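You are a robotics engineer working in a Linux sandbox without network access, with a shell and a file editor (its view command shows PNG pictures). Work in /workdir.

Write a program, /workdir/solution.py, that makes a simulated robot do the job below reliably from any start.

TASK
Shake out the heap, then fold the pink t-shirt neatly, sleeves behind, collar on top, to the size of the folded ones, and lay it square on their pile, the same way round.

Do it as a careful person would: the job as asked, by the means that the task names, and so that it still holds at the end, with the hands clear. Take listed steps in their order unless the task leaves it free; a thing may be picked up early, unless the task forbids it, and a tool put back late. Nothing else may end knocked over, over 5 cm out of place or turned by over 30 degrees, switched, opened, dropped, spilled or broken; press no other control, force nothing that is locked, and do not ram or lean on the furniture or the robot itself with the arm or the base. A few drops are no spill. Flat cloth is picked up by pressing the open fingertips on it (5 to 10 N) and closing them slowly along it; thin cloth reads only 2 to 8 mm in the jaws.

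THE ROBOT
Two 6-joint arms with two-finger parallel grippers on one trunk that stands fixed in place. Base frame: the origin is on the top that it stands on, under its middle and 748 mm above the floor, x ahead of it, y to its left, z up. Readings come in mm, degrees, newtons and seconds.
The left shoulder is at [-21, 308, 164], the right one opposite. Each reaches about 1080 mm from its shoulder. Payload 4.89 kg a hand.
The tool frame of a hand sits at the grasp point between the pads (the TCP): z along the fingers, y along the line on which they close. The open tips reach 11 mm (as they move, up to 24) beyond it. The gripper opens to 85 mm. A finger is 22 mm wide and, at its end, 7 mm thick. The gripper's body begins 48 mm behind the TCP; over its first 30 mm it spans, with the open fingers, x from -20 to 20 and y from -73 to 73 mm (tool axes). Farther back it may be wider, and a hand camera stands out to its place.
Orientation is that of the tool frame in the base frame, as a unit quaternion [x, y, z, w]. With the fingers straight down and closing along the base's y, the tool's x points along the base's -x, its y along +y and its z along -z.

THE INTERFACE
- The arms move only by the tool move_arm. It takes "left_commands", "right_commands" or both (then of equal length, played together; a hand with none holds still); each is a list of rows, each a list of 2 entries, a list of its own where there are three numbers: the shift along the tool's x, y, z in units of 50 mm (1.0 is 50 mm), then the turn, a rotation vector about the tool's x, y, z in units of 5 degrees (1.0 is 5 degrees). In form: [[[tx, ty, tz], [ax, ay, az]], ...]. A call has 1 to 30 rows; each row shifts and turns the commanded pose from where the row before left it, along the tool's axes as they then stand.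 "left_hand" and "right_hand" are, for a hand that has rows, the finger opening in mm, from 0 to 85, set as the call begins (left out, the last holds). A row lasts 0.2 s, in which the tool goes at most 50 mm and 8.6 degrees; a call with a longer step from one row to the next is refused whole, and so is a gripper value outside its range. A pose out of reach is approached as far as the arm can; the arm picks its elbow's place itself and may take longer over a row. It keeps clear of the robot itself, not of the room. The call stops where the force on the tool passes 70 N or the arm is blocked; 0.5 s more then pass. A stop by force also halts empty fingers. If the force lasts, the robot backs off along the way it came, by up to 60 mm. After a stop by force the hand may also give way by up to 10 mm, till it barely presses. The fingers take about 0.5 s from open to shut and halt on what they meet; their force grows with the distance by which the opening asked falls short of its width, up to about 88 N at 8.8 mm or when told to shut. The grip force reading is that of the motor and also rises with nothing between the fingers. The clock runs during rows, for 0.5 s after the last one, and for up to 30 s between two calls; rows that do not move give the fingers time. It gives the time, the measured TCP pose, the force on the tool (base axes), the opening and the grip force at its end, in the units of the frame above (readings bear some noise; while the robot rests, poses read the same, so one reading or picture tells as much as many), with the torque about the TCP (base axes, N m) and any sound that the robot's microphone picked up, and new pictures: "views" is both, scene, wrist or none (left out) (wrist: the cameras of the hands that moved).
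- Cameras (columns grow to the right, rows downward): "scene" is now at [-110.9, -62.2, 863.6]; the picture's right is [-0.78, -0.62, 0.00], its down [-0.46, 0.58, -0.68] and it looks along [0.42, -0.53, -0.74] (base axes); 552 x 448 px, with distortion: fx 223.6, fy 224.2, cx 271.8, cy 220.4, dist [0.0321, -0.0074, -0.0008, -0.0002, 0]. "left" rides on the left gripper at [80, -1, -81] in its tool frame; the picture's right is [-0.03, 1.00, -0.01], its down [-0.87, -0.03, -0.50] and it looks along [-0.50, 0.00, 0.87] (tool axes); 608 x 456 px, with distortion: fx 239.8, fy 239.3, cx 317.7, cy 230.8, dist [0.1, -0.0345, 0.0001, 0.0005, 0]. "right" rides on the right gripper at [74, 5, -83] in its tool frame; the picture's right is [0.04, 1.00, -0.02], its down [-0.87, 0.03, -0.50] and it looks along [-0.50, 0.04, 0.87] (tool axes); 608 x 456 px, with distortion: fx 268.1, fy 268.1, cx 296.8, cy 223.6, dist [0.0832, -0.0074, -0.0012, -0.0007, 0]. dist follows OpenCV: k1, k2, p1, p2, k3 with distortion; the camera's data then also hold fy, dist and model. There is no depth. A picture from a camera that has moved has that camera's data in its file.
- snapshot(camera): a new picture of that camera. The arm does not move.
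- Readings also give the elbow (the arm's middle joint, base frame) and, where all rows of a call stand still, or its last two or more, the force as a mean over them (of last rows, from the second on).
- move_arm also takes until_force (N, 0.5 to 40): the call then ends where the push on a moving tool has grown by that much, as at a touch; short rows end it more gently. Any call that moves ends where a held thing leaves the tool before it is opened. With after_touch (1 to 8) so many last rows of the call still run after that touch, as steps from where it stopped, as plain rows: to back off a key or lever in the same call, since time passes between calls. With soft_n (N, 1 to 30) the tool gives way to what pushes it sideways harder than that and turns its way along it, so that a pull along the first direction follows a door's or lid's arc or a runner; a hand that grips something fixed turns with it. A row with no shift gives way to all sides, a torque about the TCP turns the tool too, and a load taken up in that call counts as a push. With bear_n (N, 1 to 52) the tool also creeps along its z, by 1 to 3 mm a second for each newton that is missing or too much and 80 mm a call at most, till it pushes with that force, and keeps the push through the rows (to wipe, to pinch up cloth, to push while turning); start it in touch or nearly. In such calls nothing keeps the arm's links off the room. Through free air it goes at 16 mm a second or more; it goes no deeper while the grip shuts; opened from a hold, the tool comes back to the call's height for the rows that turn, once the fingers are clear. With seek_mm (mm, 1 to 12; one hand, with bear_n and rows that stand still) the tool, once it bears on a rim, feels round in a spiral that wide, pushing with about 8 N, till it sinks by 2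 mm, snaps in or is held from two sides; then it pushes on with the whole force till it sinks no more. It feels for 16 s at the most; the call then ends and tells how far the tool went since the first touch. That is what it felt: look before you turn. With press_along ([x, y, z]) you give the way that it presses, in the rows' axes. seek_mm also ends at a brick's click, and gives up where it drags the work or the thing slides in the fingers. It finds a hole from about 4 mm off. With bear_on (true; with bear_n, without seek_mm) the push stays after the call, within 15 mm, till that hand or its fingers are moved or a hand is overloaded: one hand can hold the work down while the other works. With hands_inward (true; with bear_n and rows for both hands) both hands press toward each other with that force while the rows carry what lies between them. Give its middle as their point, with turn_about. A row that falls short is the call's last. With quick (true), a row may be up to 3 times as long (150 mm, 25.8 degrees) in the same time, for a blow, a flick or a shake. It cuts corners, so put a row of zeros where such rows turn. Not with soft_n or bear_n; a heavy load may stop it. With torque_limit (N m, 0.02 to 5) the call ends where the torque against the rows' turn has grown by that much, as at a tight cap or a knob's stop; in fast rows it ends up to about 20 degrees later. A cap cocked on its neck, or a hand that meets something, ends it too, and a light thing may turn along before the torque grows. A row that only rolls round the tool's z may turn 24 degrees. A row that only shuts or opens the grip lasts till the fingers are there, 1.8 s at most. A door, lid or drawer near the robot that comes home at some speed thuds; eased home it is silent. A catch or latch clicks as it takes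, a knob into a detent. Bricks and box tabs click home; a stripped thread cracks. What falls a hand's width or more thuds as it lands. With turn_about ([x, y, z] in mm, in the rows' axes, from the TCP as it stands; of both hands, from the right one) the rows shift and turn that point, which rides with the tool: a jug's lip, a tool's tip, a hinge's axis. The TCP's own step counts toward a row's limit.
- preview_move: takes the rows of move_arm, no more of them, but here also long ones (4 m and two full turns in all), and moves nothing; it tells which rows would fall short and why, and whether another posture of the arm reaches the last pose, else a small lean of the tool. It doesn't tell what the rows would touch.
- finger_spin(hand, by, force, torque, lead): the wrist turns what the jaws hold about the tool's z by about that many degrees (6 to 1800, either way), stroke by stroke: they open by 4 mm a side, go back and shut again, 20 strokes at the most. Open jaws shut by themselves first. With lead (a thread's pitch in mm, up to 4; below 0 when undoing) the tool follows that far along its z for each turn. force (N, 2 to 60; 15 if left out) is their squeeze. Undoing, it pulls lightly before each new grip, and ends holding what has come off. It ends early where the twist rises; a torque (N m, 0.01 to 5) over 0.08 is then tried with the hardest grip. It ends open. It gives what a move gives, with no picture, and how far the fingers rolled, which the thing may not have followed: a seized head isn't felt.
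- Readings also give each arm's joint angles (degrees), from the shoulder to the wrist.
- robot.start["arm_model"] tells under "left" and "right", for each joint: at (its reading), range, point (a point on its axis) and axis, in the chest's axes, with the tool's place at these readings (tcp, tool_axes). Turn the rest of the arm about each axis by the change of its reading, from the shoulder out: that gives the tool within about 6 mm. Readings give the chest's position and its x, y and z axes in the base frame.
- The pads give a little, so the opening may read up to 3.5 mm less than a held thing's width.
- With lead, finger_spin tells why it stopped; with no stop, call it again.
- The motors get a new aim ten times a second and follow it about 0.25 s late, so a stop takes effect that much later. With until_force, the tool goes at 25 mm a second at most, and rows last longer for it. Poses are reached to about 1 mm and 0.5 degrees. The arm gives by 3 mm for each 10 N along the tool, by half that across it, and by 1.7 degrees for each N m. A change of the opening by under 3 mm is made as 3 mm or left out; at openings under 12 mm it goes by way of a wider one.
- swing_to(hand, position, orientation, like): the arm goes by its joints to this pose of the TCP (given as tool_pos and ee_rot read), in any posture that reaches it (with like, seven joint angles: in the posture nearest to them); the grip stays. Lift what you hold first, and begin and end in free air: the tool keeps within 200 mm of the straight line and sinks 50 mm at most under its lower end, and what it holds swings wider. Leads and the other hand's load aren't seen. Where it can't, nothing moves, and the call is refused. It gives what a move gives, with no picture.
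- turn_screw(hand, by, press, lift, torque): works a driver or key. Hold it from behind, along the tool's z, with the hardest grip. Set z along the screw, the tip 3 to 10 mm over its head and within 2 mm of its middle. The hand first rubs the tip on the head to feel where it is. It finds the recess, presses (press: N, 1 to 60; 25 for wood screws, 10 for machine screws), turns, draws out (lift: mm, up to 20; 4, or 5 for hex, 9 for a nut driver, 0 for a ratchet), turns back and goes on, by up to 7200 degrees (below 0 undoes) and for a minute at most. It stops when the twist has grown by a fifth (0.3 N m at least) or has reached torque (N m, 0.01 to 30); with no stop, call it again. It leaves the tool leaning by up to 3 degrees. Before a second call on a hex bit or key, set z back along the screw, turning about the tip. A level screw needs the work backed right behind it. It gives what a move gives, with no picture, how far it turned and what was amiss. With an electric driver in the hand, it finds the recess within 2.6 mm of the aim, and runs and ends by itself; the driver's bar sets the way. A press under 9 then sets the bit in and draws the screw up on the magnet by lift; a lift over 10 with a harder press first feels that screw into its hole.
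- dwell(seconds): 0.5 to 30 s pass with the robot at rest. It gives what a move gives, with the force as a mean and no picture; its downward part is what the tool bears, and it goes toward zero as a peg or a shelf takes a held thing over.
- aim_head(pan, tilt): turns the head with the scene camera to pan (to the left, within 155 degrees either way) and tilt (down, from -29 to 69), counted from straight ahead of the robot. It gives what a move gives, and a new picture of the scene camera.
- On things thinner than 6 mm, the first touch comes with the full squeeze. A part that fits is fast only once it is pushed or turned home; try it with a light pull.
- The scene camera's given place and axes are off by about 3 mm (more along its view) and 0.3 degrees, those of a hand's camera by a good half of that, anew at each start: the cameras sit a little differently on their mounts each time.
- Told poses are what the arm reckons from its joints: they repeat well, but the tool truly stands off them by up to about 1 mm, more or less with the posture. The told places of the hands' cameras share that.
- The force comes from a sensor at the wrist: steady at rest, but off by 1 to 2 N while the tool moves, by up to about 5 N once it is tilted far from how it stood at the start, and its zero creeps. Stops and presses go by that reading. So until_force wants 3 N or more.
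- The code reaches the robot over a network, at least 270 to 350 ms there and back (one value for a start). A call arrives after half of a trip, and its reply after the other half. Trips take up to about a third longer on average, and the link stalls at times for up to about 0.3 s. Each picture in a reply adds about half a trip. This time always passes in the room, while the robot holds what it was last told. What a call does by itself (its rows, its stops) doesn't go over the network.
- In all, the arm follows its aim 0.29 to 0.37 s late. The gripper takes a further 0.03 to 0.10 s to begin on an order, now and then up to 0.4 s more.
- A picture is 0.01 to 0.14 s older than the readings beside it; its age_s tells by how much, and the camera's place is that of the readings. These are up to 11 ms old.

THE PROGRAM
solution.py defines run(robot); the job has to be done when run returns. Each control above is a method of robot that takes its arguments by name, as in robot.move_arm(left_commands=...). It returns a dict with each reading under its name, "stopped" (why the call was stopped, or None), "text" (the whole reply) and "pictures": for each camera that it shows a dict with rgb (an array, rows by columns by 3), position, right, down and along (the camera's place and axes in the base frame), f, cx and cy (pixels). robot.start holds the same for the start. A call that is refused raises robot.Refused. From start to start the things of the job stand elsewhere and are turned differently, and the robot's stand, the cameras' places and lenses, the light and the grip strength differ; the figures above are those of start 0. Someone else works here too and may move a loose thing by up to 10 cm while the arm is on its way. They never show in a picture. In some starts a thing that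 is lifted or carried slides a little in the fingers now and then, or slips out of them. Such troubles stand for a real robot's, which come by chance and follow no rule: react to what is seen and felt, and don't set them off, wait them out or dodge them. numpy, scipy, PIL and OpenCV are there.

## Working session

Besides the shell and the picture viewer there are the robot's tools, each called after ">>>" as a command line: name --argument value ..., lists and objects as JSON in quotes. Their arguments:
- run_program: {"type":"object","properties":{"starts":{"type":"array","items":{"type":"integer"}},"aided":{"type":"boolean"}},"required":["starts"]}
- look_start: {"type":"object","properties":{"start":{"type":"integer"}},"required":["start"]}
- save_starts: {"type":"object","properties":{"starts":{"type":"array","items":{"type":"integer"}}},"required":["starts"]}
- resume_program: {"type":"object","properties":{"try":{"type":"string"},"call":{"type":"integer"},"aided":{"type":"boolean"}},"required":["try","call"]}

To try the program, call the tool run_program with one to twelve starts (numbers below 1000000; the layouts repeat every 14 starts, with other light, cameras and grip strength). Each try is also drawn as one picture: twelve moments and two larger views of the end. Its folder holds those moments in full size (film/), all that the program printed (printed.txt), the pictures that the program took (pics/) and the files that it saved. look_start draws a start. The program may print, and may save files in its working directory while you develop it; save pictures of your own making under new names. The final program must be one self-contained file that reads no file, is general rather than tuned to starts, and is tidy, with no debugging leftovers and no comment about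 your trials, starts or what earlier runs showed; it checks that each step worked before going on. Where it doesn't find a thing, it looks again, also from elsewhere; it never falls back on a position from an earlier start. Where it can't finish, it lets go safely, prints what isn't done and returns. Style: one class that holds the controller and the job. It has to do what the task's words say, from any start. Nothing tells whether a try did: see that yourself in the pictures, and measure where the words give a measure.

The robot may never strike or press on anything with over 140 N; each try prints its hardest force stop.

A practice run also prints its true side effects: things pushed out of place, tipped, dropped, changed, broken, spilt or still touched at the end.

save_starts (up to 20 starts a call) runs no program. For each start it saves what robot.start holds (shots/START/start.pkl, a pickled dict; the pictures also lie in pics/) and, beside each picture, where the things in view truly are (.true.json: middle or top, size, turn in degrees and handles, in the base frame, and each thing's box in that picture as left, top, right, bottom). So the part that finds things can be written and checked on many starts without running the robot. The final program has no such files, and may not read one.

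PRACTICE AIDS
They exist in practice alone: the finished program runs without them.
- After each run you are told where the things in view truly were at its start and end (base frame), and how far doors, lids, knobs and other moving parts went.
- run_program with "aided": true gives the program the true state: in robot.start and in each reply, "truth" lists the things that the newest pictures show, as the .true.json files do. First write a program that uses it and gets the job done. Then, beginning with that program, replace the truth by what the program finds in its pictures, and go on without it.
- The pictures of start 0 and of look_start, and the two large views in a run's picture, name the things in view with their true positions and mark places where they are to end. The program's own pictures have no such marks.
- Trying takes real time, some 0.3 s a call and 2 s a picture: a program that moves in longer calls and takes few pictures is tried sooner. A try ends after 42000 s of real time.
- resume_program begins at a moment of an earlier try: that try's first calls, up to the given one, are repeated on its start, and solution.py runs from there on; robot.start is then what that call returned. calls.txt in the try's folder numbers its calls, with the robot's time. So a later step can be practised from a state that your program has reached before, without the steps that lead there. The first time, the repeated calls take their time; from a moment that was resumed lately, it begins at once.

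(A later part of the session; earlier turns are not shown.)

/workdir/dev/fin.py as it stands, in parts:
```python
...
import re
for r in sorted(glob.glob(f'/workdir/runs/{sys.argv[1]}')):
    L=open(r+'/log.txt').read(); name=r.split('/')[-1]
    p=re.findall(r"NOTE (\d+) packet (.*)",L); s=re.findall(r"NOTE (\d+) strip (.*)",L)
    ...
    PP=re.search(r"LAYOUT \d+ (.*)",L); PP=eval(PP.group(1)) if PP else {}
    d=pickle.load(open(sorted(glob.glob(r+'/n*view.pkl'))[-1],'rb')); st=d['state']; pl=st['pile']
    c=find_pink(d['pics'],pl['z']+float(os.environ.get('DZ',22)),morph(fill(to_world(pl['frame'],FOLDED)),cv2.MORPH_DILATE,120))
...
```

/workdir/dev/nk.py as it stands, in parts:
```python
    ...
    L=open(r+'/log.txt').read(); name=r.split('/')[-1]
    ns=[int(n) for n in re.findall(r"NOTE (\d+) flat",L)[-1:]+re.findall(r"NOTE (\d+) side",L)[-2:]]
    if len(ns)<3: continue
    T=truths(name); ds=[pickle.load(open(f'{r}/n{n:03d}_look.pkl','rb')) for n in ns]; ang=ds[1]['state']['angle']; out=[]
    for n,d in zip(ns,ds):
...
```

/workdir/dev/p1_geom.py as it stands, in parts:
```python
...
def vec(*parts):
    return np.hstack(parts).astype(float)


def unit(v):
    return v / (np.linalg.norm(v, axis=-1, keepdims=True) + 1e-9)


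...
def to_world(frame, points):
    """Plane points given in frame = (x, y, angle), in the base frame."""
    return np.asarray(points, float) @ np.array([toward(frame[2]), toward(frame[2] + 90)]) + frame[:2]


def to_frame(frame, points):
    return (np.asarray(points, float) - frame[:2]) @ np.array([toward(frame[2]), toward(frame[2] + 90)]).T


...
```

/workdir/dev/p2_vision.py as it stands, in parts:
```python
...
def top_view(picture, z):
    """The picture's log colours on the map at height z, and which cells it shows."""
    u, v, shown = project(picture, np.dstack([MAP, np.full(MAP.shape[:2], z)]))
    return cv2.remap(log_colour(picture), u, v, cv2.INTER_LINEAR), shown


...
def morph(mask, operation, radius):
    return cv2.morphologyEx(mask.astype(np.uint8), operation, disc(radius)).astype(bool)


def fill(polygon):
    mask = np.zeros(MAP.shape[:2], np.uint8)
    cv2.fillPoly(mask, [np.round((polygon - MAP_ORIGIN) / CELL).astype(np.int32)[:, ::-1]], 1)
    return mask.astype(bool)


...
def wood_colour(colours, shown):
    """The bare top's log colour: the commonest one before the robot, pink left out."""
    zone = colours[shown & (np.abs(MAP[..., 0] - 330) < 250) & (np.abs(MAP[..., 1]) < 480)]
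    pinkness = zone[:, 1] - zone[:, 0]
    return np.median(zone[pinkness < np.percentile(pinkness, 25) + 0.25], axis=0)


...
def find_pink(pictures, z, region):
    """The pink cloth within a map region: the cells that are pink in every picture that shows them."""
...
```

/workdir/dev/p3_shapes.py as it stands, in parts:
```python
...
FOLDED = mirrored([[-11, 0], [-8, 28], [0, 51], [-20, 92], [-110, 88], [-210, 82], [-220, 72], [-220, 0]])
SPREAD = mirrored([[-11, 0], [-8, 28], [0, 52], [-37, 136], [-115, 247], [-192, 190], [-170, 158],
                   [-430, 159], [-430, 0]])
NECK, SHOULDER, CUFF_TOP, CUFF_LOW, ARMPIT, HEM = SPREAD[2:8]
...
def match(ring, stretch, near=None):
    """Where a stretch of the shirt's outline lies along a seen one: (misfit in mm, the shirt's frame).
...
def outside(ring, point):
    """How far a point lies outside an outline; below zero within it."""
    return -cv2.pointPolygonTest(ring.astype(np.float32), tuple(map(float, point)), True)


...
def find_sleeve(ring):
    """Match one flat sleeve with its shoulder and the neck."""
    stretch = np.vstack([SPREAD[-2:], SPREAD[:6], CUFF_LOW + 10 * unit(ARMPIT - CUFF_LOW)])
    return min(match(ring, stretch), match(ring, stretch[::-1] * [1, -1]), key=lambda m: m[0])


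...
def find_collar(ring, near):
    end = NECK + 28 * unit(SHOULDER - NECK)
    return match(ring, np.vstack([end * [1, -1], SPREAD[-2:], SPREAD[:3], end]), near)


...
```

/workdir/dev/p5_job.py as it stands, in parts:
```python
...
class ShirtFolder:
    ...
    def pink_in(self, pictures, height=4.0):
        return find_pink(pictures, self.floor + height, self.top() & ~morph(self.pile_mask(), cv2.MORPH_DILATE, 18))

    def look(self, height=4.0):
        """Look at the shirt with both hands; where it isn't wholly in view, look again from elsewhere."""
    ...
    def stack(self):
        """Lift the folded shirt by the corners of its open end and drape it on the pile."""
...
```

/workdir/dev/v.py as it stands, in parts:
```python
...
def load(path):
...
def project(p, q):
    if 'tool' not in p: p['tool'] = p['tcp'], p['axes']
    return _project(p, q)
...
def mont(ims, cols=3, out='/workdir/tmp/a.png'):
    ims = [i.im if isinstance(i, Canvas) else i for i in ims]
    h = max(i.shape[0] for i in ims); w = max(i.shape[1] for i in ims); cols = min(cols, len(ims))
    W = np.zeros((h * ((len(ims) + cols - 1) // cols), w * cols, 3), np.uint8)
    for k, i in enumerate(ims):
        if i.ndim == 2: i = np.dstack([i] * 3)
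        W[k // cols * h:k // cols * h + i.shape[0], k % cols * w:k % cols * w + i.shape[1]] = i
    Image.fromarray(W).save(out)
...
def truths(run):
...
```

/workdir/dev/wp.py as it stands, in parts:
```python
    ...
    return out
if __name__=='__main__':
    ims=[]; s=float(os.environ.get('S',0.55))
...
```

View /workdir/tmp/a.png

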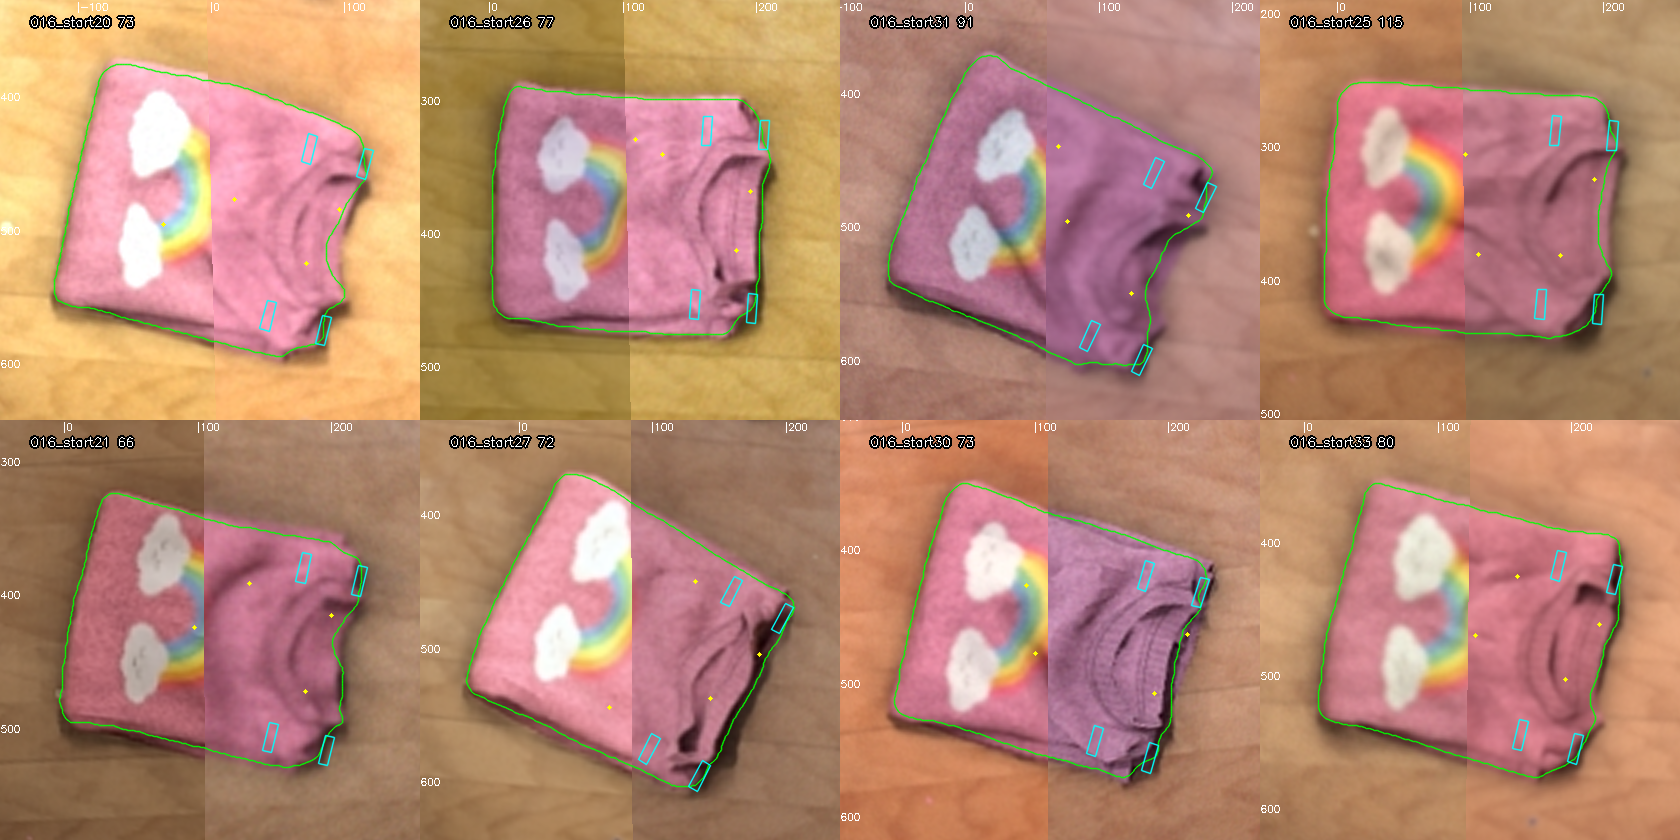

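```bash
cd /workdir/dev && cat > hm.py <<'E'
"""hm.py glob: stereo height maps of the pile's top at the end (first: the yellow one)"""
from v import *
def hmap(d,z0,z1,frame=None,xs=(-235,20),ys=(-120,120),mm=1.0,win=7):
    f=d['state']['pile']['frame'] if frame is None else frame
    G=to_world(f,np.stack(np.meshgrid(np.arange(*xs,mm),np.arange(*ys,mm),indexing='ij'),-1)); zs=np.arange(z0,z1,1.5); C=[]
    gs=[np.log(p['rgb'].astype(np.float32).mean(2)+8) for p in d['pics']]
    for z in zs:
        w=[]
        for p,g in zip(d['pics'],gs):
            u,v,s=project(p,np.dstack([G,np.full(G.shape[:2],z+d['state']['floor'])])); a=cv2.remap(g,u,v,cv2.INTER_CUBIC)
            a=cv2.GaussianBlur(a,(0,0),1.0)-cv2.GaussianBlur(a,(0,0),5); w.append(a/np.sqrt(cv2.GaussianBlur(a*a,(0,0),4)+1e-5))
        C.append(cv2.GaussianBlur(w[0]*w[1],(0,0),win))
    H=zs[np.argmax(ndimage.gaussian_filter1d(np.array(C),1,axis=0),0)]
    u,v,s=project(d['pics'][0],np.dstack([G,H+d['state']['floor']]))
    return H,cv2.remap(d['pics'][0]['rgb'],u,v,cv2.INTER_CUBIC)
def paint(H,rgb,base,name):
    im=cv2.applyColorMap(np.clip((H-base)/45*255,0,255).astype(np.uint8),cv2.COLORMAP_TURBO)[...,::-1]
    im=np.clip(im*(0.4+0.6*rgb.mean(2,keepdims=True)/np.median(rgb.mean(2))),0,255).astype(np.uint8).copy(); cv2.putText(im,name,(3,12),0,.4,(255,255,255)); return im
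if __name__=='__main__':
  ims=[]
  for r in sorted(glob.glob(f'/workdir/runs/{sys.argv[1]}')):
    fs=sorted(glob.glob(r+'/n*view.pkl'))
    if len(fs)<3: continue
    for f,base in ([(fs[0],18)] if not ims else [])+[(fs[-1],37)]:
        H,rgb=hmap(pickle.load(open(f,'rb')),base-5,base+50); h=H[35:200,50:190]-base
        print(r[-7:],base,'pct5/50/95',np.percentile(h,[5,50,95]),'sd',h.std().round(1)); ims.append(paint(H,rgb,base,r[-7:]))
  mont(ims,6)
E
python3 hm.py '016*'
```

```text
start20 18 pct5/50/95 [11.5 14.5 19. ] sd 2.7
start20 37 pct5/50/95 [19. 37. 49.] sd 10.3
start21 37 pct5/50/95 [20.5 32.5 38.5] sd 5.9
start23 37 pct5/50/95 [16.  29.5 38.5] sd 7.2
start24 37 pct5/50/95 [19.  31.  35.5] sd 5.2
start25 37 pct5/50/95 [17.5 25.  37. ] sd 5.9
start26 37 pct5/50/95 [19. 28. 37.] sd 6.0
start27 37 pct5/50/95 [20.5 28.  41.5] sd 5.8
start29 37 pct5/50/95 [19.  32.5 38.5] sd 7.1
start30 37 pct5/50/95 [20.5 34.  43. ] sd 7.1
start31 37 pct5/50/95 [14.5 28.  38.5] sd 6.9
start33 37 pct5/50/95 [22.  32.5 41.5] sd 6.7
```

View /workdir/tmp/a.png

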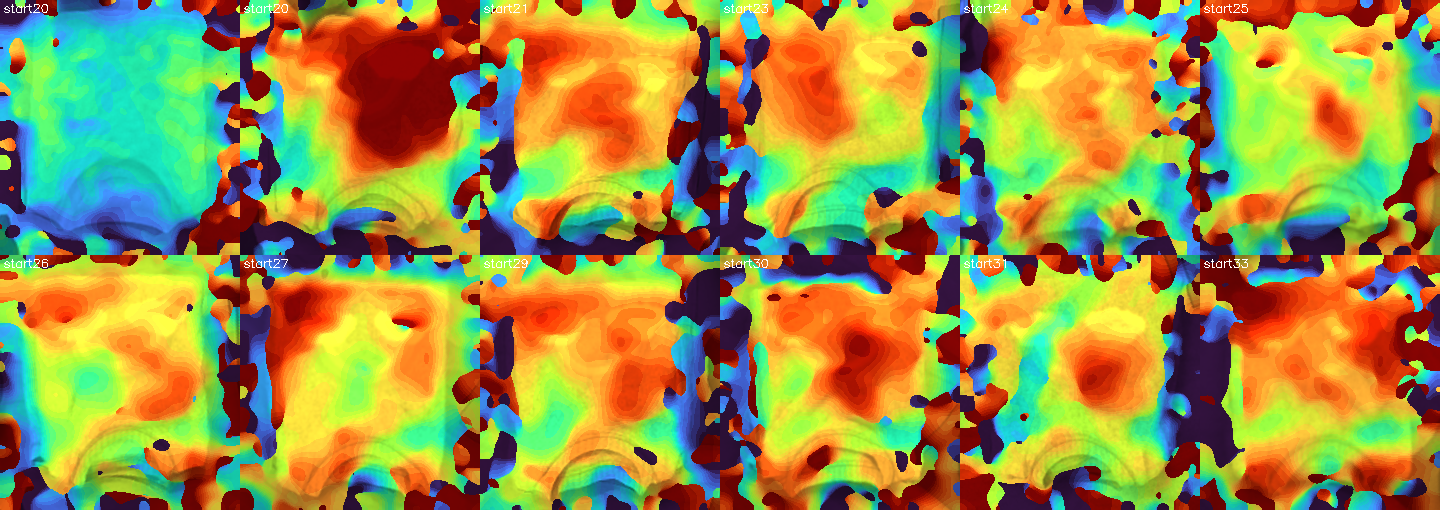

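```bash
cd /workdir/dev && python3 - <<'E'
from hm import *
import re
ims=[]
for k in (21,24,27,29,30,31,33):
    r=f'/workdir/runs/016_start{k}'; L=open(r+'/log.txt').read()
    ns=[int(re.findall(r'NOTE (\d+) flat',L)[-1])]+[int(n) for n in re.findall(r'NOTE (\d+) side',L)]
    f=np.array(eval(re.findall(r'NOTE \d+ strip (.*)',L)[0])['frame'],float); row=[]
    for n,ys in zip(ns,((-270,250),(-270,120),(-110,110))):
        d=pickle.load(open(r+f'/n{n:03d}_look.pkl','rb'))
        G=to_world(f,np.stack(np.meshgrid(np.arange(150,450,1.45),np.arange(*ys,1.45),indexing='ij'),-1))
        p=d['pics'][1]; u,v,s=project(p,np.dstack([G,np.full(G.shape[:2],d['state']['floor']+6)]))
        im=cv2.remap(p['rgb'],u,v,cv2.INTER_CUBIC).astype(float); m=np.median(im[:,int(-ys[0]/1.45)],axis=0)
        row.append(np.clip((im-m)*2+[190,120,140],0,255).astype(np.uint8))
    im=np.hstack(row); cv2.putText(im,str(k),(3,12),0,.4,(255,255,255)); ims.append(im)
mont(ims,2)
E
```

```text
(no output)
```

View /workdir/tmp/a.png

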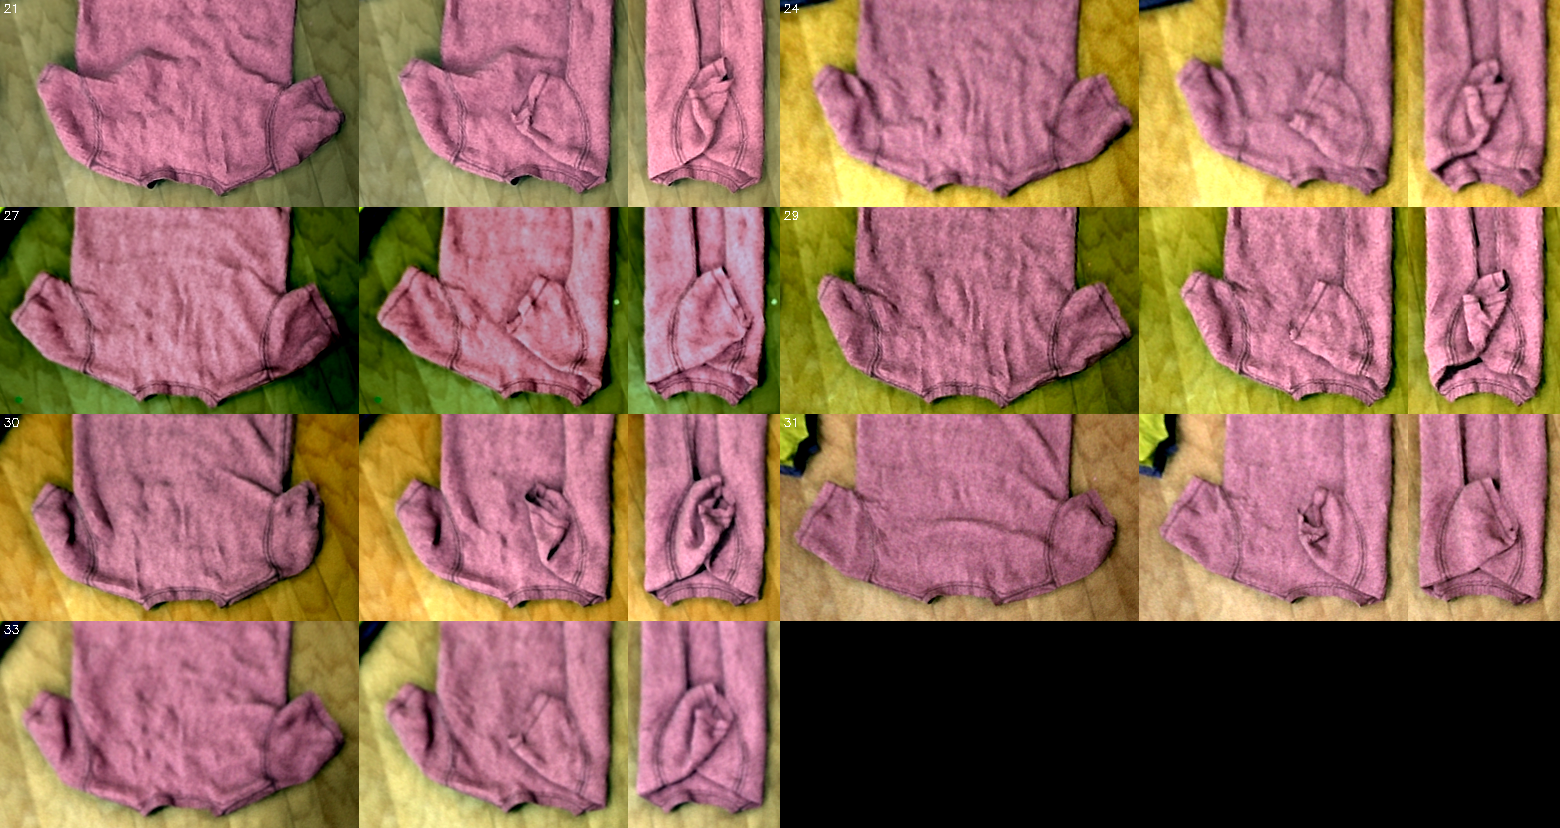

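```bash
cd /workdir/dev && python3 - <<'E'
from v import *
import re
def feats(c,f):
    lo=to_frame(f,c['outline']); a,b=lo.min(0),lo.max(0); ring=lo
    m,col=find_collar(lo,vec(b[0],(a[1]+b[1])/2,0))
    return f"{b[0]-a[0]:.0f}x{b[1]-a[1]:.0f} fill {c['area']/np.prod(b-a):.2f} cor {outside(ring,a):.0f},{outside(ring,(a[0],b[1])):.0f} pr {c['print']:.0f} col {m:.1f} {None if col is None else (col-[b[0],(a[1]+b[1])/2,0]).round()}"
for r in sorted(glob.glob('/workdir/runs/01[46]*')):
    L=open(r+'/log.txt').read(); p=re.findall(r"NOTE (\d+) packet (.*)",L)
    if not p: continue
    d=pickle.load(open(r+f'/n{int(p[0][0]):03d}_look.pkl','rb')); s=feats(d['kw']['cloth'],np.array(eval(p[0][1])['frame'],float))
    f=sorted(glob.glob(r+'/n*view.pkl'))[-1]; e=''
    if int(os.path.basename(f)[1:4])>int(p[0][0]):
        d=pickle.load(open(f,'rb')); pl=d['state']['pile']
        e=feats(find_pink(d['pics'],pl['z']+22,morph(fill(to_world(pl['frame'],FOLDED)),cv2.MORPH_DILATE,120)),pl['frame'])
    print(r[14:17],r.split('start')[1],s,'||',e)
end=NECK+60*unit(SHOULDER-NECK); S=np.vstack([end*[1,-1],SPREAD[-2:],SPREAD[:3],end]); good=[];bad=[];gs=[];bs=[]
for f in sorted(glob.glob('/workdir/runs/01[346]*/n*look.pkl')):
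    d=pickle.load(open(f,'rb')); c=d['kw']['cloth']; t=[t for t in d['truth'] or [] if 'pink' in t['name']]
    if not c or not t: continue
    for (m,fr),G,B in ((match(c['outline'],S),good,bad),(find_sleeve(c['outline']),gs,bs)):
        (G if np.linalg.norm(to_world(fr,[-11,0])-t[0]['neck'][:2])<30 else B).append(m)
for n,v in (('shoulders good',good),('bad',bad),('sleeve good',gs),('bad',bs)): print(n,len(v),np.percentile(v,[0,5,25,50,75,95]).round(1))
E
```

```text
014 0 204x186 fill 0.68 cor 6,9 pr 0 col 2.2 [ 1.  8. -1.] || 205x199 fill 0.68 cor 13,14 pr 0 col 2.8 [1. 8. 1.]
014 1 224x180 fill 0.93 cor 13,8 pr 9368 col 1.4 [ 0. -5.  1.] || 244x220 fill 0.78 cor 47,14 pr 9256 col 3.0 [-0. -6. -1.]
014 2 208x190 fill 0.70 cor 7,11 pr 0 col 2.3 [3. 6. 0.] || 
014 3 215x189 fill 0.69 cor 6,8 pr 0 col 2.1 [-3. -5. -4.] || 196x209 fill 0.65 cor 8,18 pr 0 col 3.2 [-1.  5. -1.]
014 4 212x194 fill 0.67 cor 13,11 pr 0 col 1.4 [ 1. -1. -0.] || 214x217 fill 0.65 cor 30,14 pr 0 col 1.3 [-2. -5.  2.]
014 6 215x192 fill 0.67 cor 14,11 pr 0 col 2.8 [-3. 23.  8.] || 240x233 fill 0.67 cor 54,34 pr 0 col 1.9 [ 0.  7. -0.]
014 7 214x179 fill 0.92 cor 9,8 pr 7624 col 4.1 [-3. 10.  2.] || 
014 8 216x194 fill 0.66 cor 18,15 pr 0 col 2.6 [ -0. -21.  -2.] || 190x179 fill 0.47 cor 8,48 pr 0 col inf None
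016 20 218x190 fill 0.90 cor 8,11 pr 9152 col 4.8 [-6.  8.  2.] || 226x192 fill 0.85 cor 38,14 pr 9044 col 3.9 [-4.  3.  2.]
016 21 217x175 fill 0.90 cor 13,8 pr 9352 col 3.5 [-4. 14.  5.] || 217x196 fill 0.64 cor 23,11 pr 0 col 2.7 [-5.  7.  4.]
016 23 206x178 fill 0.67 cor 6,6 pr 0 col 4.3 [  3. -15.  -2.] || 216x190 fill 0.64 cor 15,12 pr 0 col 2.6 [-1. -7.  2.]
016 24 215x181 fill 0.93 cor 14,13 pr 7980 col 2.5 [3. 2. 0.] || 219x191 fill 0.87 cor 14,10 pr 7712 col 2.8 [-2.  5.  5.]
016 25 218x185 fill 0.92 cor 12,12 pr 7416 col 1.1 [-2.  9.  2.] || 219x197 fill 0.70 cor 14,16 pr 0 col 3.4 [-3. 11.  3.]
016 26 207x180 fill 0.93 cor 14,11 pr 7332 col 3.0 [ 2.  0. -0.] || 217x188 fill 0.88 cor 13,12 pr 7652 col 4.1 [-6.  2.  4.]
016 27 203x184 fill 0.93 cor 12,7 pr 8716 col 3.2 [ 5. 11.  0.] || 224x184 fill 0.71 cor 12,11 pr 0 col 2.5 [-3.  1.  2.]
016 29 211x176 fill 0.93 cor 12,6 pr 9588 col 2.2 [-2. 14.  5.] || 224x188 fill 0.66 cor 18,11 pr 0 col 2.4 [-4.  4.  5.]
016 30 210x181 fill 0.92 cor 11,7 pr 8876 col 1.7 [ 0. 15.  3.] || 216x184 fill 0.90 cor 8,9 pr 7928 col 1.8 [-4.  3.  2.]
016 31 214x188 fill 0.89 cor 14,8 pr 6756 col 5.2 [-6. -1.  3.] || 227x198 fill 0.83 cor 13,8 pr 7692 col 6.4 [-11.   7.   6.]
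016 33 211x190 fill 0.92 cor 13,9 pr 9716 col 1.9 [ 1. -5. -0.] || 218x191 fill 0.91 cor 11,11 pr 8444 col 2.5 [-4.  0.  2.]
shoulders good 121 [1.  1.3 2.  2.6 3.2 4. ]
bad 148 [2.2 2.6 3.6 4.3 4.9 7. ]
sleeve good 106 [2.1 2.6 3.  3.9 6.5 9.5]
bad 163 [ 5.1  6.1  8.4 10.5 19.4 23.4]
```

```bash
cd /workdir/dev && cat > sv.py <<'E'
"""sv.py globs: sleeve outcome against the hold's distance from the cuff's top corner"""
from v import *
rows=[]
for a in sys.argv[1:]:
 for r in sorted(glob.glob(f'/workdir/runs/{a}')):
    T=truths(r.split('/')[-1]); N=lambda f:int(os.path.basename(f)[1:4])
    looks=sorted(map(N,glob.glob(r+'/n*look.pkl'))); rnd=0
    for f in sorted(glob.glob(r+'/n*hover.pkl')):
        d=pickle.load(open(f,'rb')); ps=d['kw'].get('paths')
        if not ps or len(ps)<2 or not 11<=len(ps['left'])<=14: continue
        b=[n for n in looks if n<N(f)][-1]; e=[n for n in looks if n>N(f)]
        if not e or b not in T or e[0] not in T: continue
        A,B=T[b],T[e[0]]; rnd+=1
        def out(t,i):
            ax=unit(t[2][:2]-t[1][:2,:2].mean(0)); v=t[1][i,:2]-t[2][:2]; return abs(ax[0]*v[1]-ax[1]*v[0])
        dn=[np.linalg.norm(p[1][:2]-A[2][:2]) for p in ps.values()]
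        if min(dn)>300: rows+=[('hem',rnd,0,out(A,i),out(B,i),i,0) for i in (2,3)]; continue
        P2=[p[1][:2] for p in ps.values()]; order=(2,3) if np.linalg.norm(P2[0]-A[1][2,:2])+np.linalg.norm(P2[1]-A[1][3,:2])<np.linalg.norm(P2[0]-A[1][3,:2])+np.linalg.norm(P2[1]-A[1][2,:2]) else (3,2)
        for k,i in enumerate(order): rows.append(('sh',rnd,dn[k],out(A,i),out(B,i),i,dn[k]-dn[1-k]))
for kind,first in (('sh',True),('sh',False),('hem',False)):
  for i in (2,3):
    q=sorted((r[2],r[3],r[4]) for r in rows if r[0]==kind and (r[1]==1)==first and r[5]==i)
    print(kind,'first' if first else 'later',i,' '.join(f"{a:.0f}:"+('' if first else f"{b:.0f}>")+f"{c:.0f}" for a,b,c in q))
E
python3 sv.py '013*' '014*' '016*'
```

```text
sh first 2 39:137 76:187 92:175 93:162 94:212 96:189 97:113 97:204 98:178 98:186 99:213 99:141 101:168 101:203 102:159 104:184 106:165 107:172 108:200 109:207 110:207 111:221 111:149 112:171 112:167 115:193 117:170 118:181 126:178 127:182 128:188 133:188 134:202 136:167 137:219 142:216
sh first 3 100:163 113:141 116:165 118:145 129:151 129:228 131:150 134:142 135:197 135:172 136:171 136:159 137:148 138:156 138:185 138:161 138:202 138:188 138:150 138:188 138:169 139:158 139:157 140:161 140:179 140:185 141:189 141:160 142:184 142:168 143:164 143:155 143:171 143:154 144:153 147:164
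sh later 2 77:211>133 83:141>123 87:223>110 93:235>118 94:147>216 102:137>156 125:133>223 139:162>199 146:187>211 148:149>169 149:110>195 153:204>210 155:193>201 155:113>117 156:167>171 157:200>224 158:128>164 159:213>228 159:171>193 159:159>209 159:175>214 159:136>171 161:188>202 162:181>211 163:186>227 165:140>151 165:138>204 166:178>229 166:219>225 167:221>232 167:144>171 167:201>197 167:170>193 167:197>202 168:170>206 169:207>227 169:207>219 169:144>203 170:144>186 171:209>206 171:211>170 172:164>187 172:202>212 173:214>215 174:215>230 174:212>213
sh later 3 63:167>188 79:191>151 89:154>166 125:141>167 131:145>118 140:159>179 146:118>112 146:163>205 149:112>101 150:101>96 150:96>95 155:165>200 163:166>232 163:151>220 164:188>191 165:142>202 166:140>191 167:148>162 168:164>228 168:187>194 169:171>228 169:218>236 169:228>224 170:188>177 171:162>165 171:185>237 171:138>201 171:154>184 172:184>233 172:172>187 172:185>230 172:151>161 173:205>211 173:156>153 173:151>186 173:161>162 173:171>162 174:157>191 177:137>175 179:164>237 182:158>172 184:191>198 186:161>191 187:220>191 188:168>226 199:202>237
hem later 2 0:117>235 0:123>140 0:141>128 0:164>167 0:165>136 0:167>144 0:168>144 0:169>141 0:170>147 0:171>162 0:182>164 0:189>180 0:202>144 0:203>170 0:212>138
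hem later 3 0:148>137 0:150>151 0:153>154 0:155>140 0:160>148 0:161>164 0:166>159 0:169>218 0:175>169 0:179>138 0:179>172 0:186>171 0:188>191 0:189>166 0:233>187
```

```bash
cd /workdir/dev && grep -h "NOTE.* side" ../runs/01[46]*/log.txt | awk 'NR%2==1' | cut -c1-90 | sed 's/NOTE [0-9]* side //' | head -19; python3 - <<'E'
from v import *
import re
for k in (20,31,33):
    r=f'/workdir/runs/016_start{k}'; n=int(re.search(r'NOTE (\d+) MOVED',open(r+'/log.txt').read()).group(1))
    d=pickle.load(open(r+f'/n{n:03d}_hover.pkl','rb')); j=ShirtFolder.__new__(ShirtFolder); j.__dict__.update(d['state'])
    for p in d['pics']:
        c,s=top_view(p,0); w=wood_colour(c,s); new=j.pink_in([p]); print(k,w.round(2).tolist(),new and new['area'],(s&d['kw']['cloth']['mask']).sum()*4)
E
```

```text
{'line': 100.84, 'edge': [99, 101, 101, 100, 100, 100, 101], 'width': [227, 2
{'line': 102.69, 'edge': [102, 99, 99, 99, 99, 99, 101], 'width': [240, 240, 
{'line': 101.68, 'edge': [97, 104, 105, 103, 104, 102, 100], 'width': [241, 2
{'line': 101.32, 'edge': [94, 96, 100, 101, 99, 99, 98], 'width': [227, 234, 
{'line': 102.63, 'edge': [97, 99, 100, 101, 101, 102, 102], 'width': [230, 23
{'line': 100.76, 'edge': [94, 95, 96, 91, 90, 92, 93], 'width': [231, 238, 23
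{'line': 100.22, 'edge': [99, 99, 99, 98, 97, 96, 97], 'width': [240, 238, 23
{'line': 101.25, 'edge': [100, 101, 101, 100, 100, 100, 100], 'width': [245, 
{'line': 97.65, 'edge': [101, 101, 101, 102, 102, 100, 98], 'width': [235, 24
{'line': 97.03, 'edge': [99, 100, 100, 99, 97, 95, 94], 'width': [233, 246, 2
{'line': 98.23, 'edge': [102, 100, 100, 99, 98, 97, 93], 'width': [243, 239, 
{'line': 97.93, 'edge': [96, 95, 94, 93, 95, 94, 91], 'width': [233, 240, 239
{'line': 98.79, 'edge': [98, 98, 99, 97, 95, 96, 98], 'width': [228, 236, 242
{'line': 97.88, 'edge': [97, 100, 99, 97, 95, 96, 95], 'width': [240, 242, 24
{'line': 97.15, 'edge': [101, 102, 104, 104, 104, 102, 101], 'width': [236, 2
{'line': 97.47, 'edge': [96, 97, 98, 98, 99, 99, 99], 'width': [235, 242, 242
{'line': 97.66, 'edge': [106, 105, 106, 99, 98, 98, 95], 'width': [243, 249, 
{'line': 99.43, 'edge': [97, 100, 99, 100, 101, 98, 99], 'width': [235, 241, 
{'line': 98.44, 'edge': [97, 100, 102, 99, 101, 101, 100], 'width': [234, 245
20 [-0.41999998688697815, 0.14000000059604645, 5.320000171661377] None 57724
20 [-0.38999998569488525, 0.09000000357627869, 5.170000076293945] None 58540
31 [-0.38999998569488525, 0.25999999046325684, 5.119999885559082] None 50304
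31 [-0.4099999964237213, 0.20999999344348907, 4.960000038146973] None 54788
33 [-0.49000000953674316, 0.07999999821186066, 5.059999942779541] None 48720
33 [-0.4300000071525574, 0.07000000029802322, 5.090000152587891] None 52852
```

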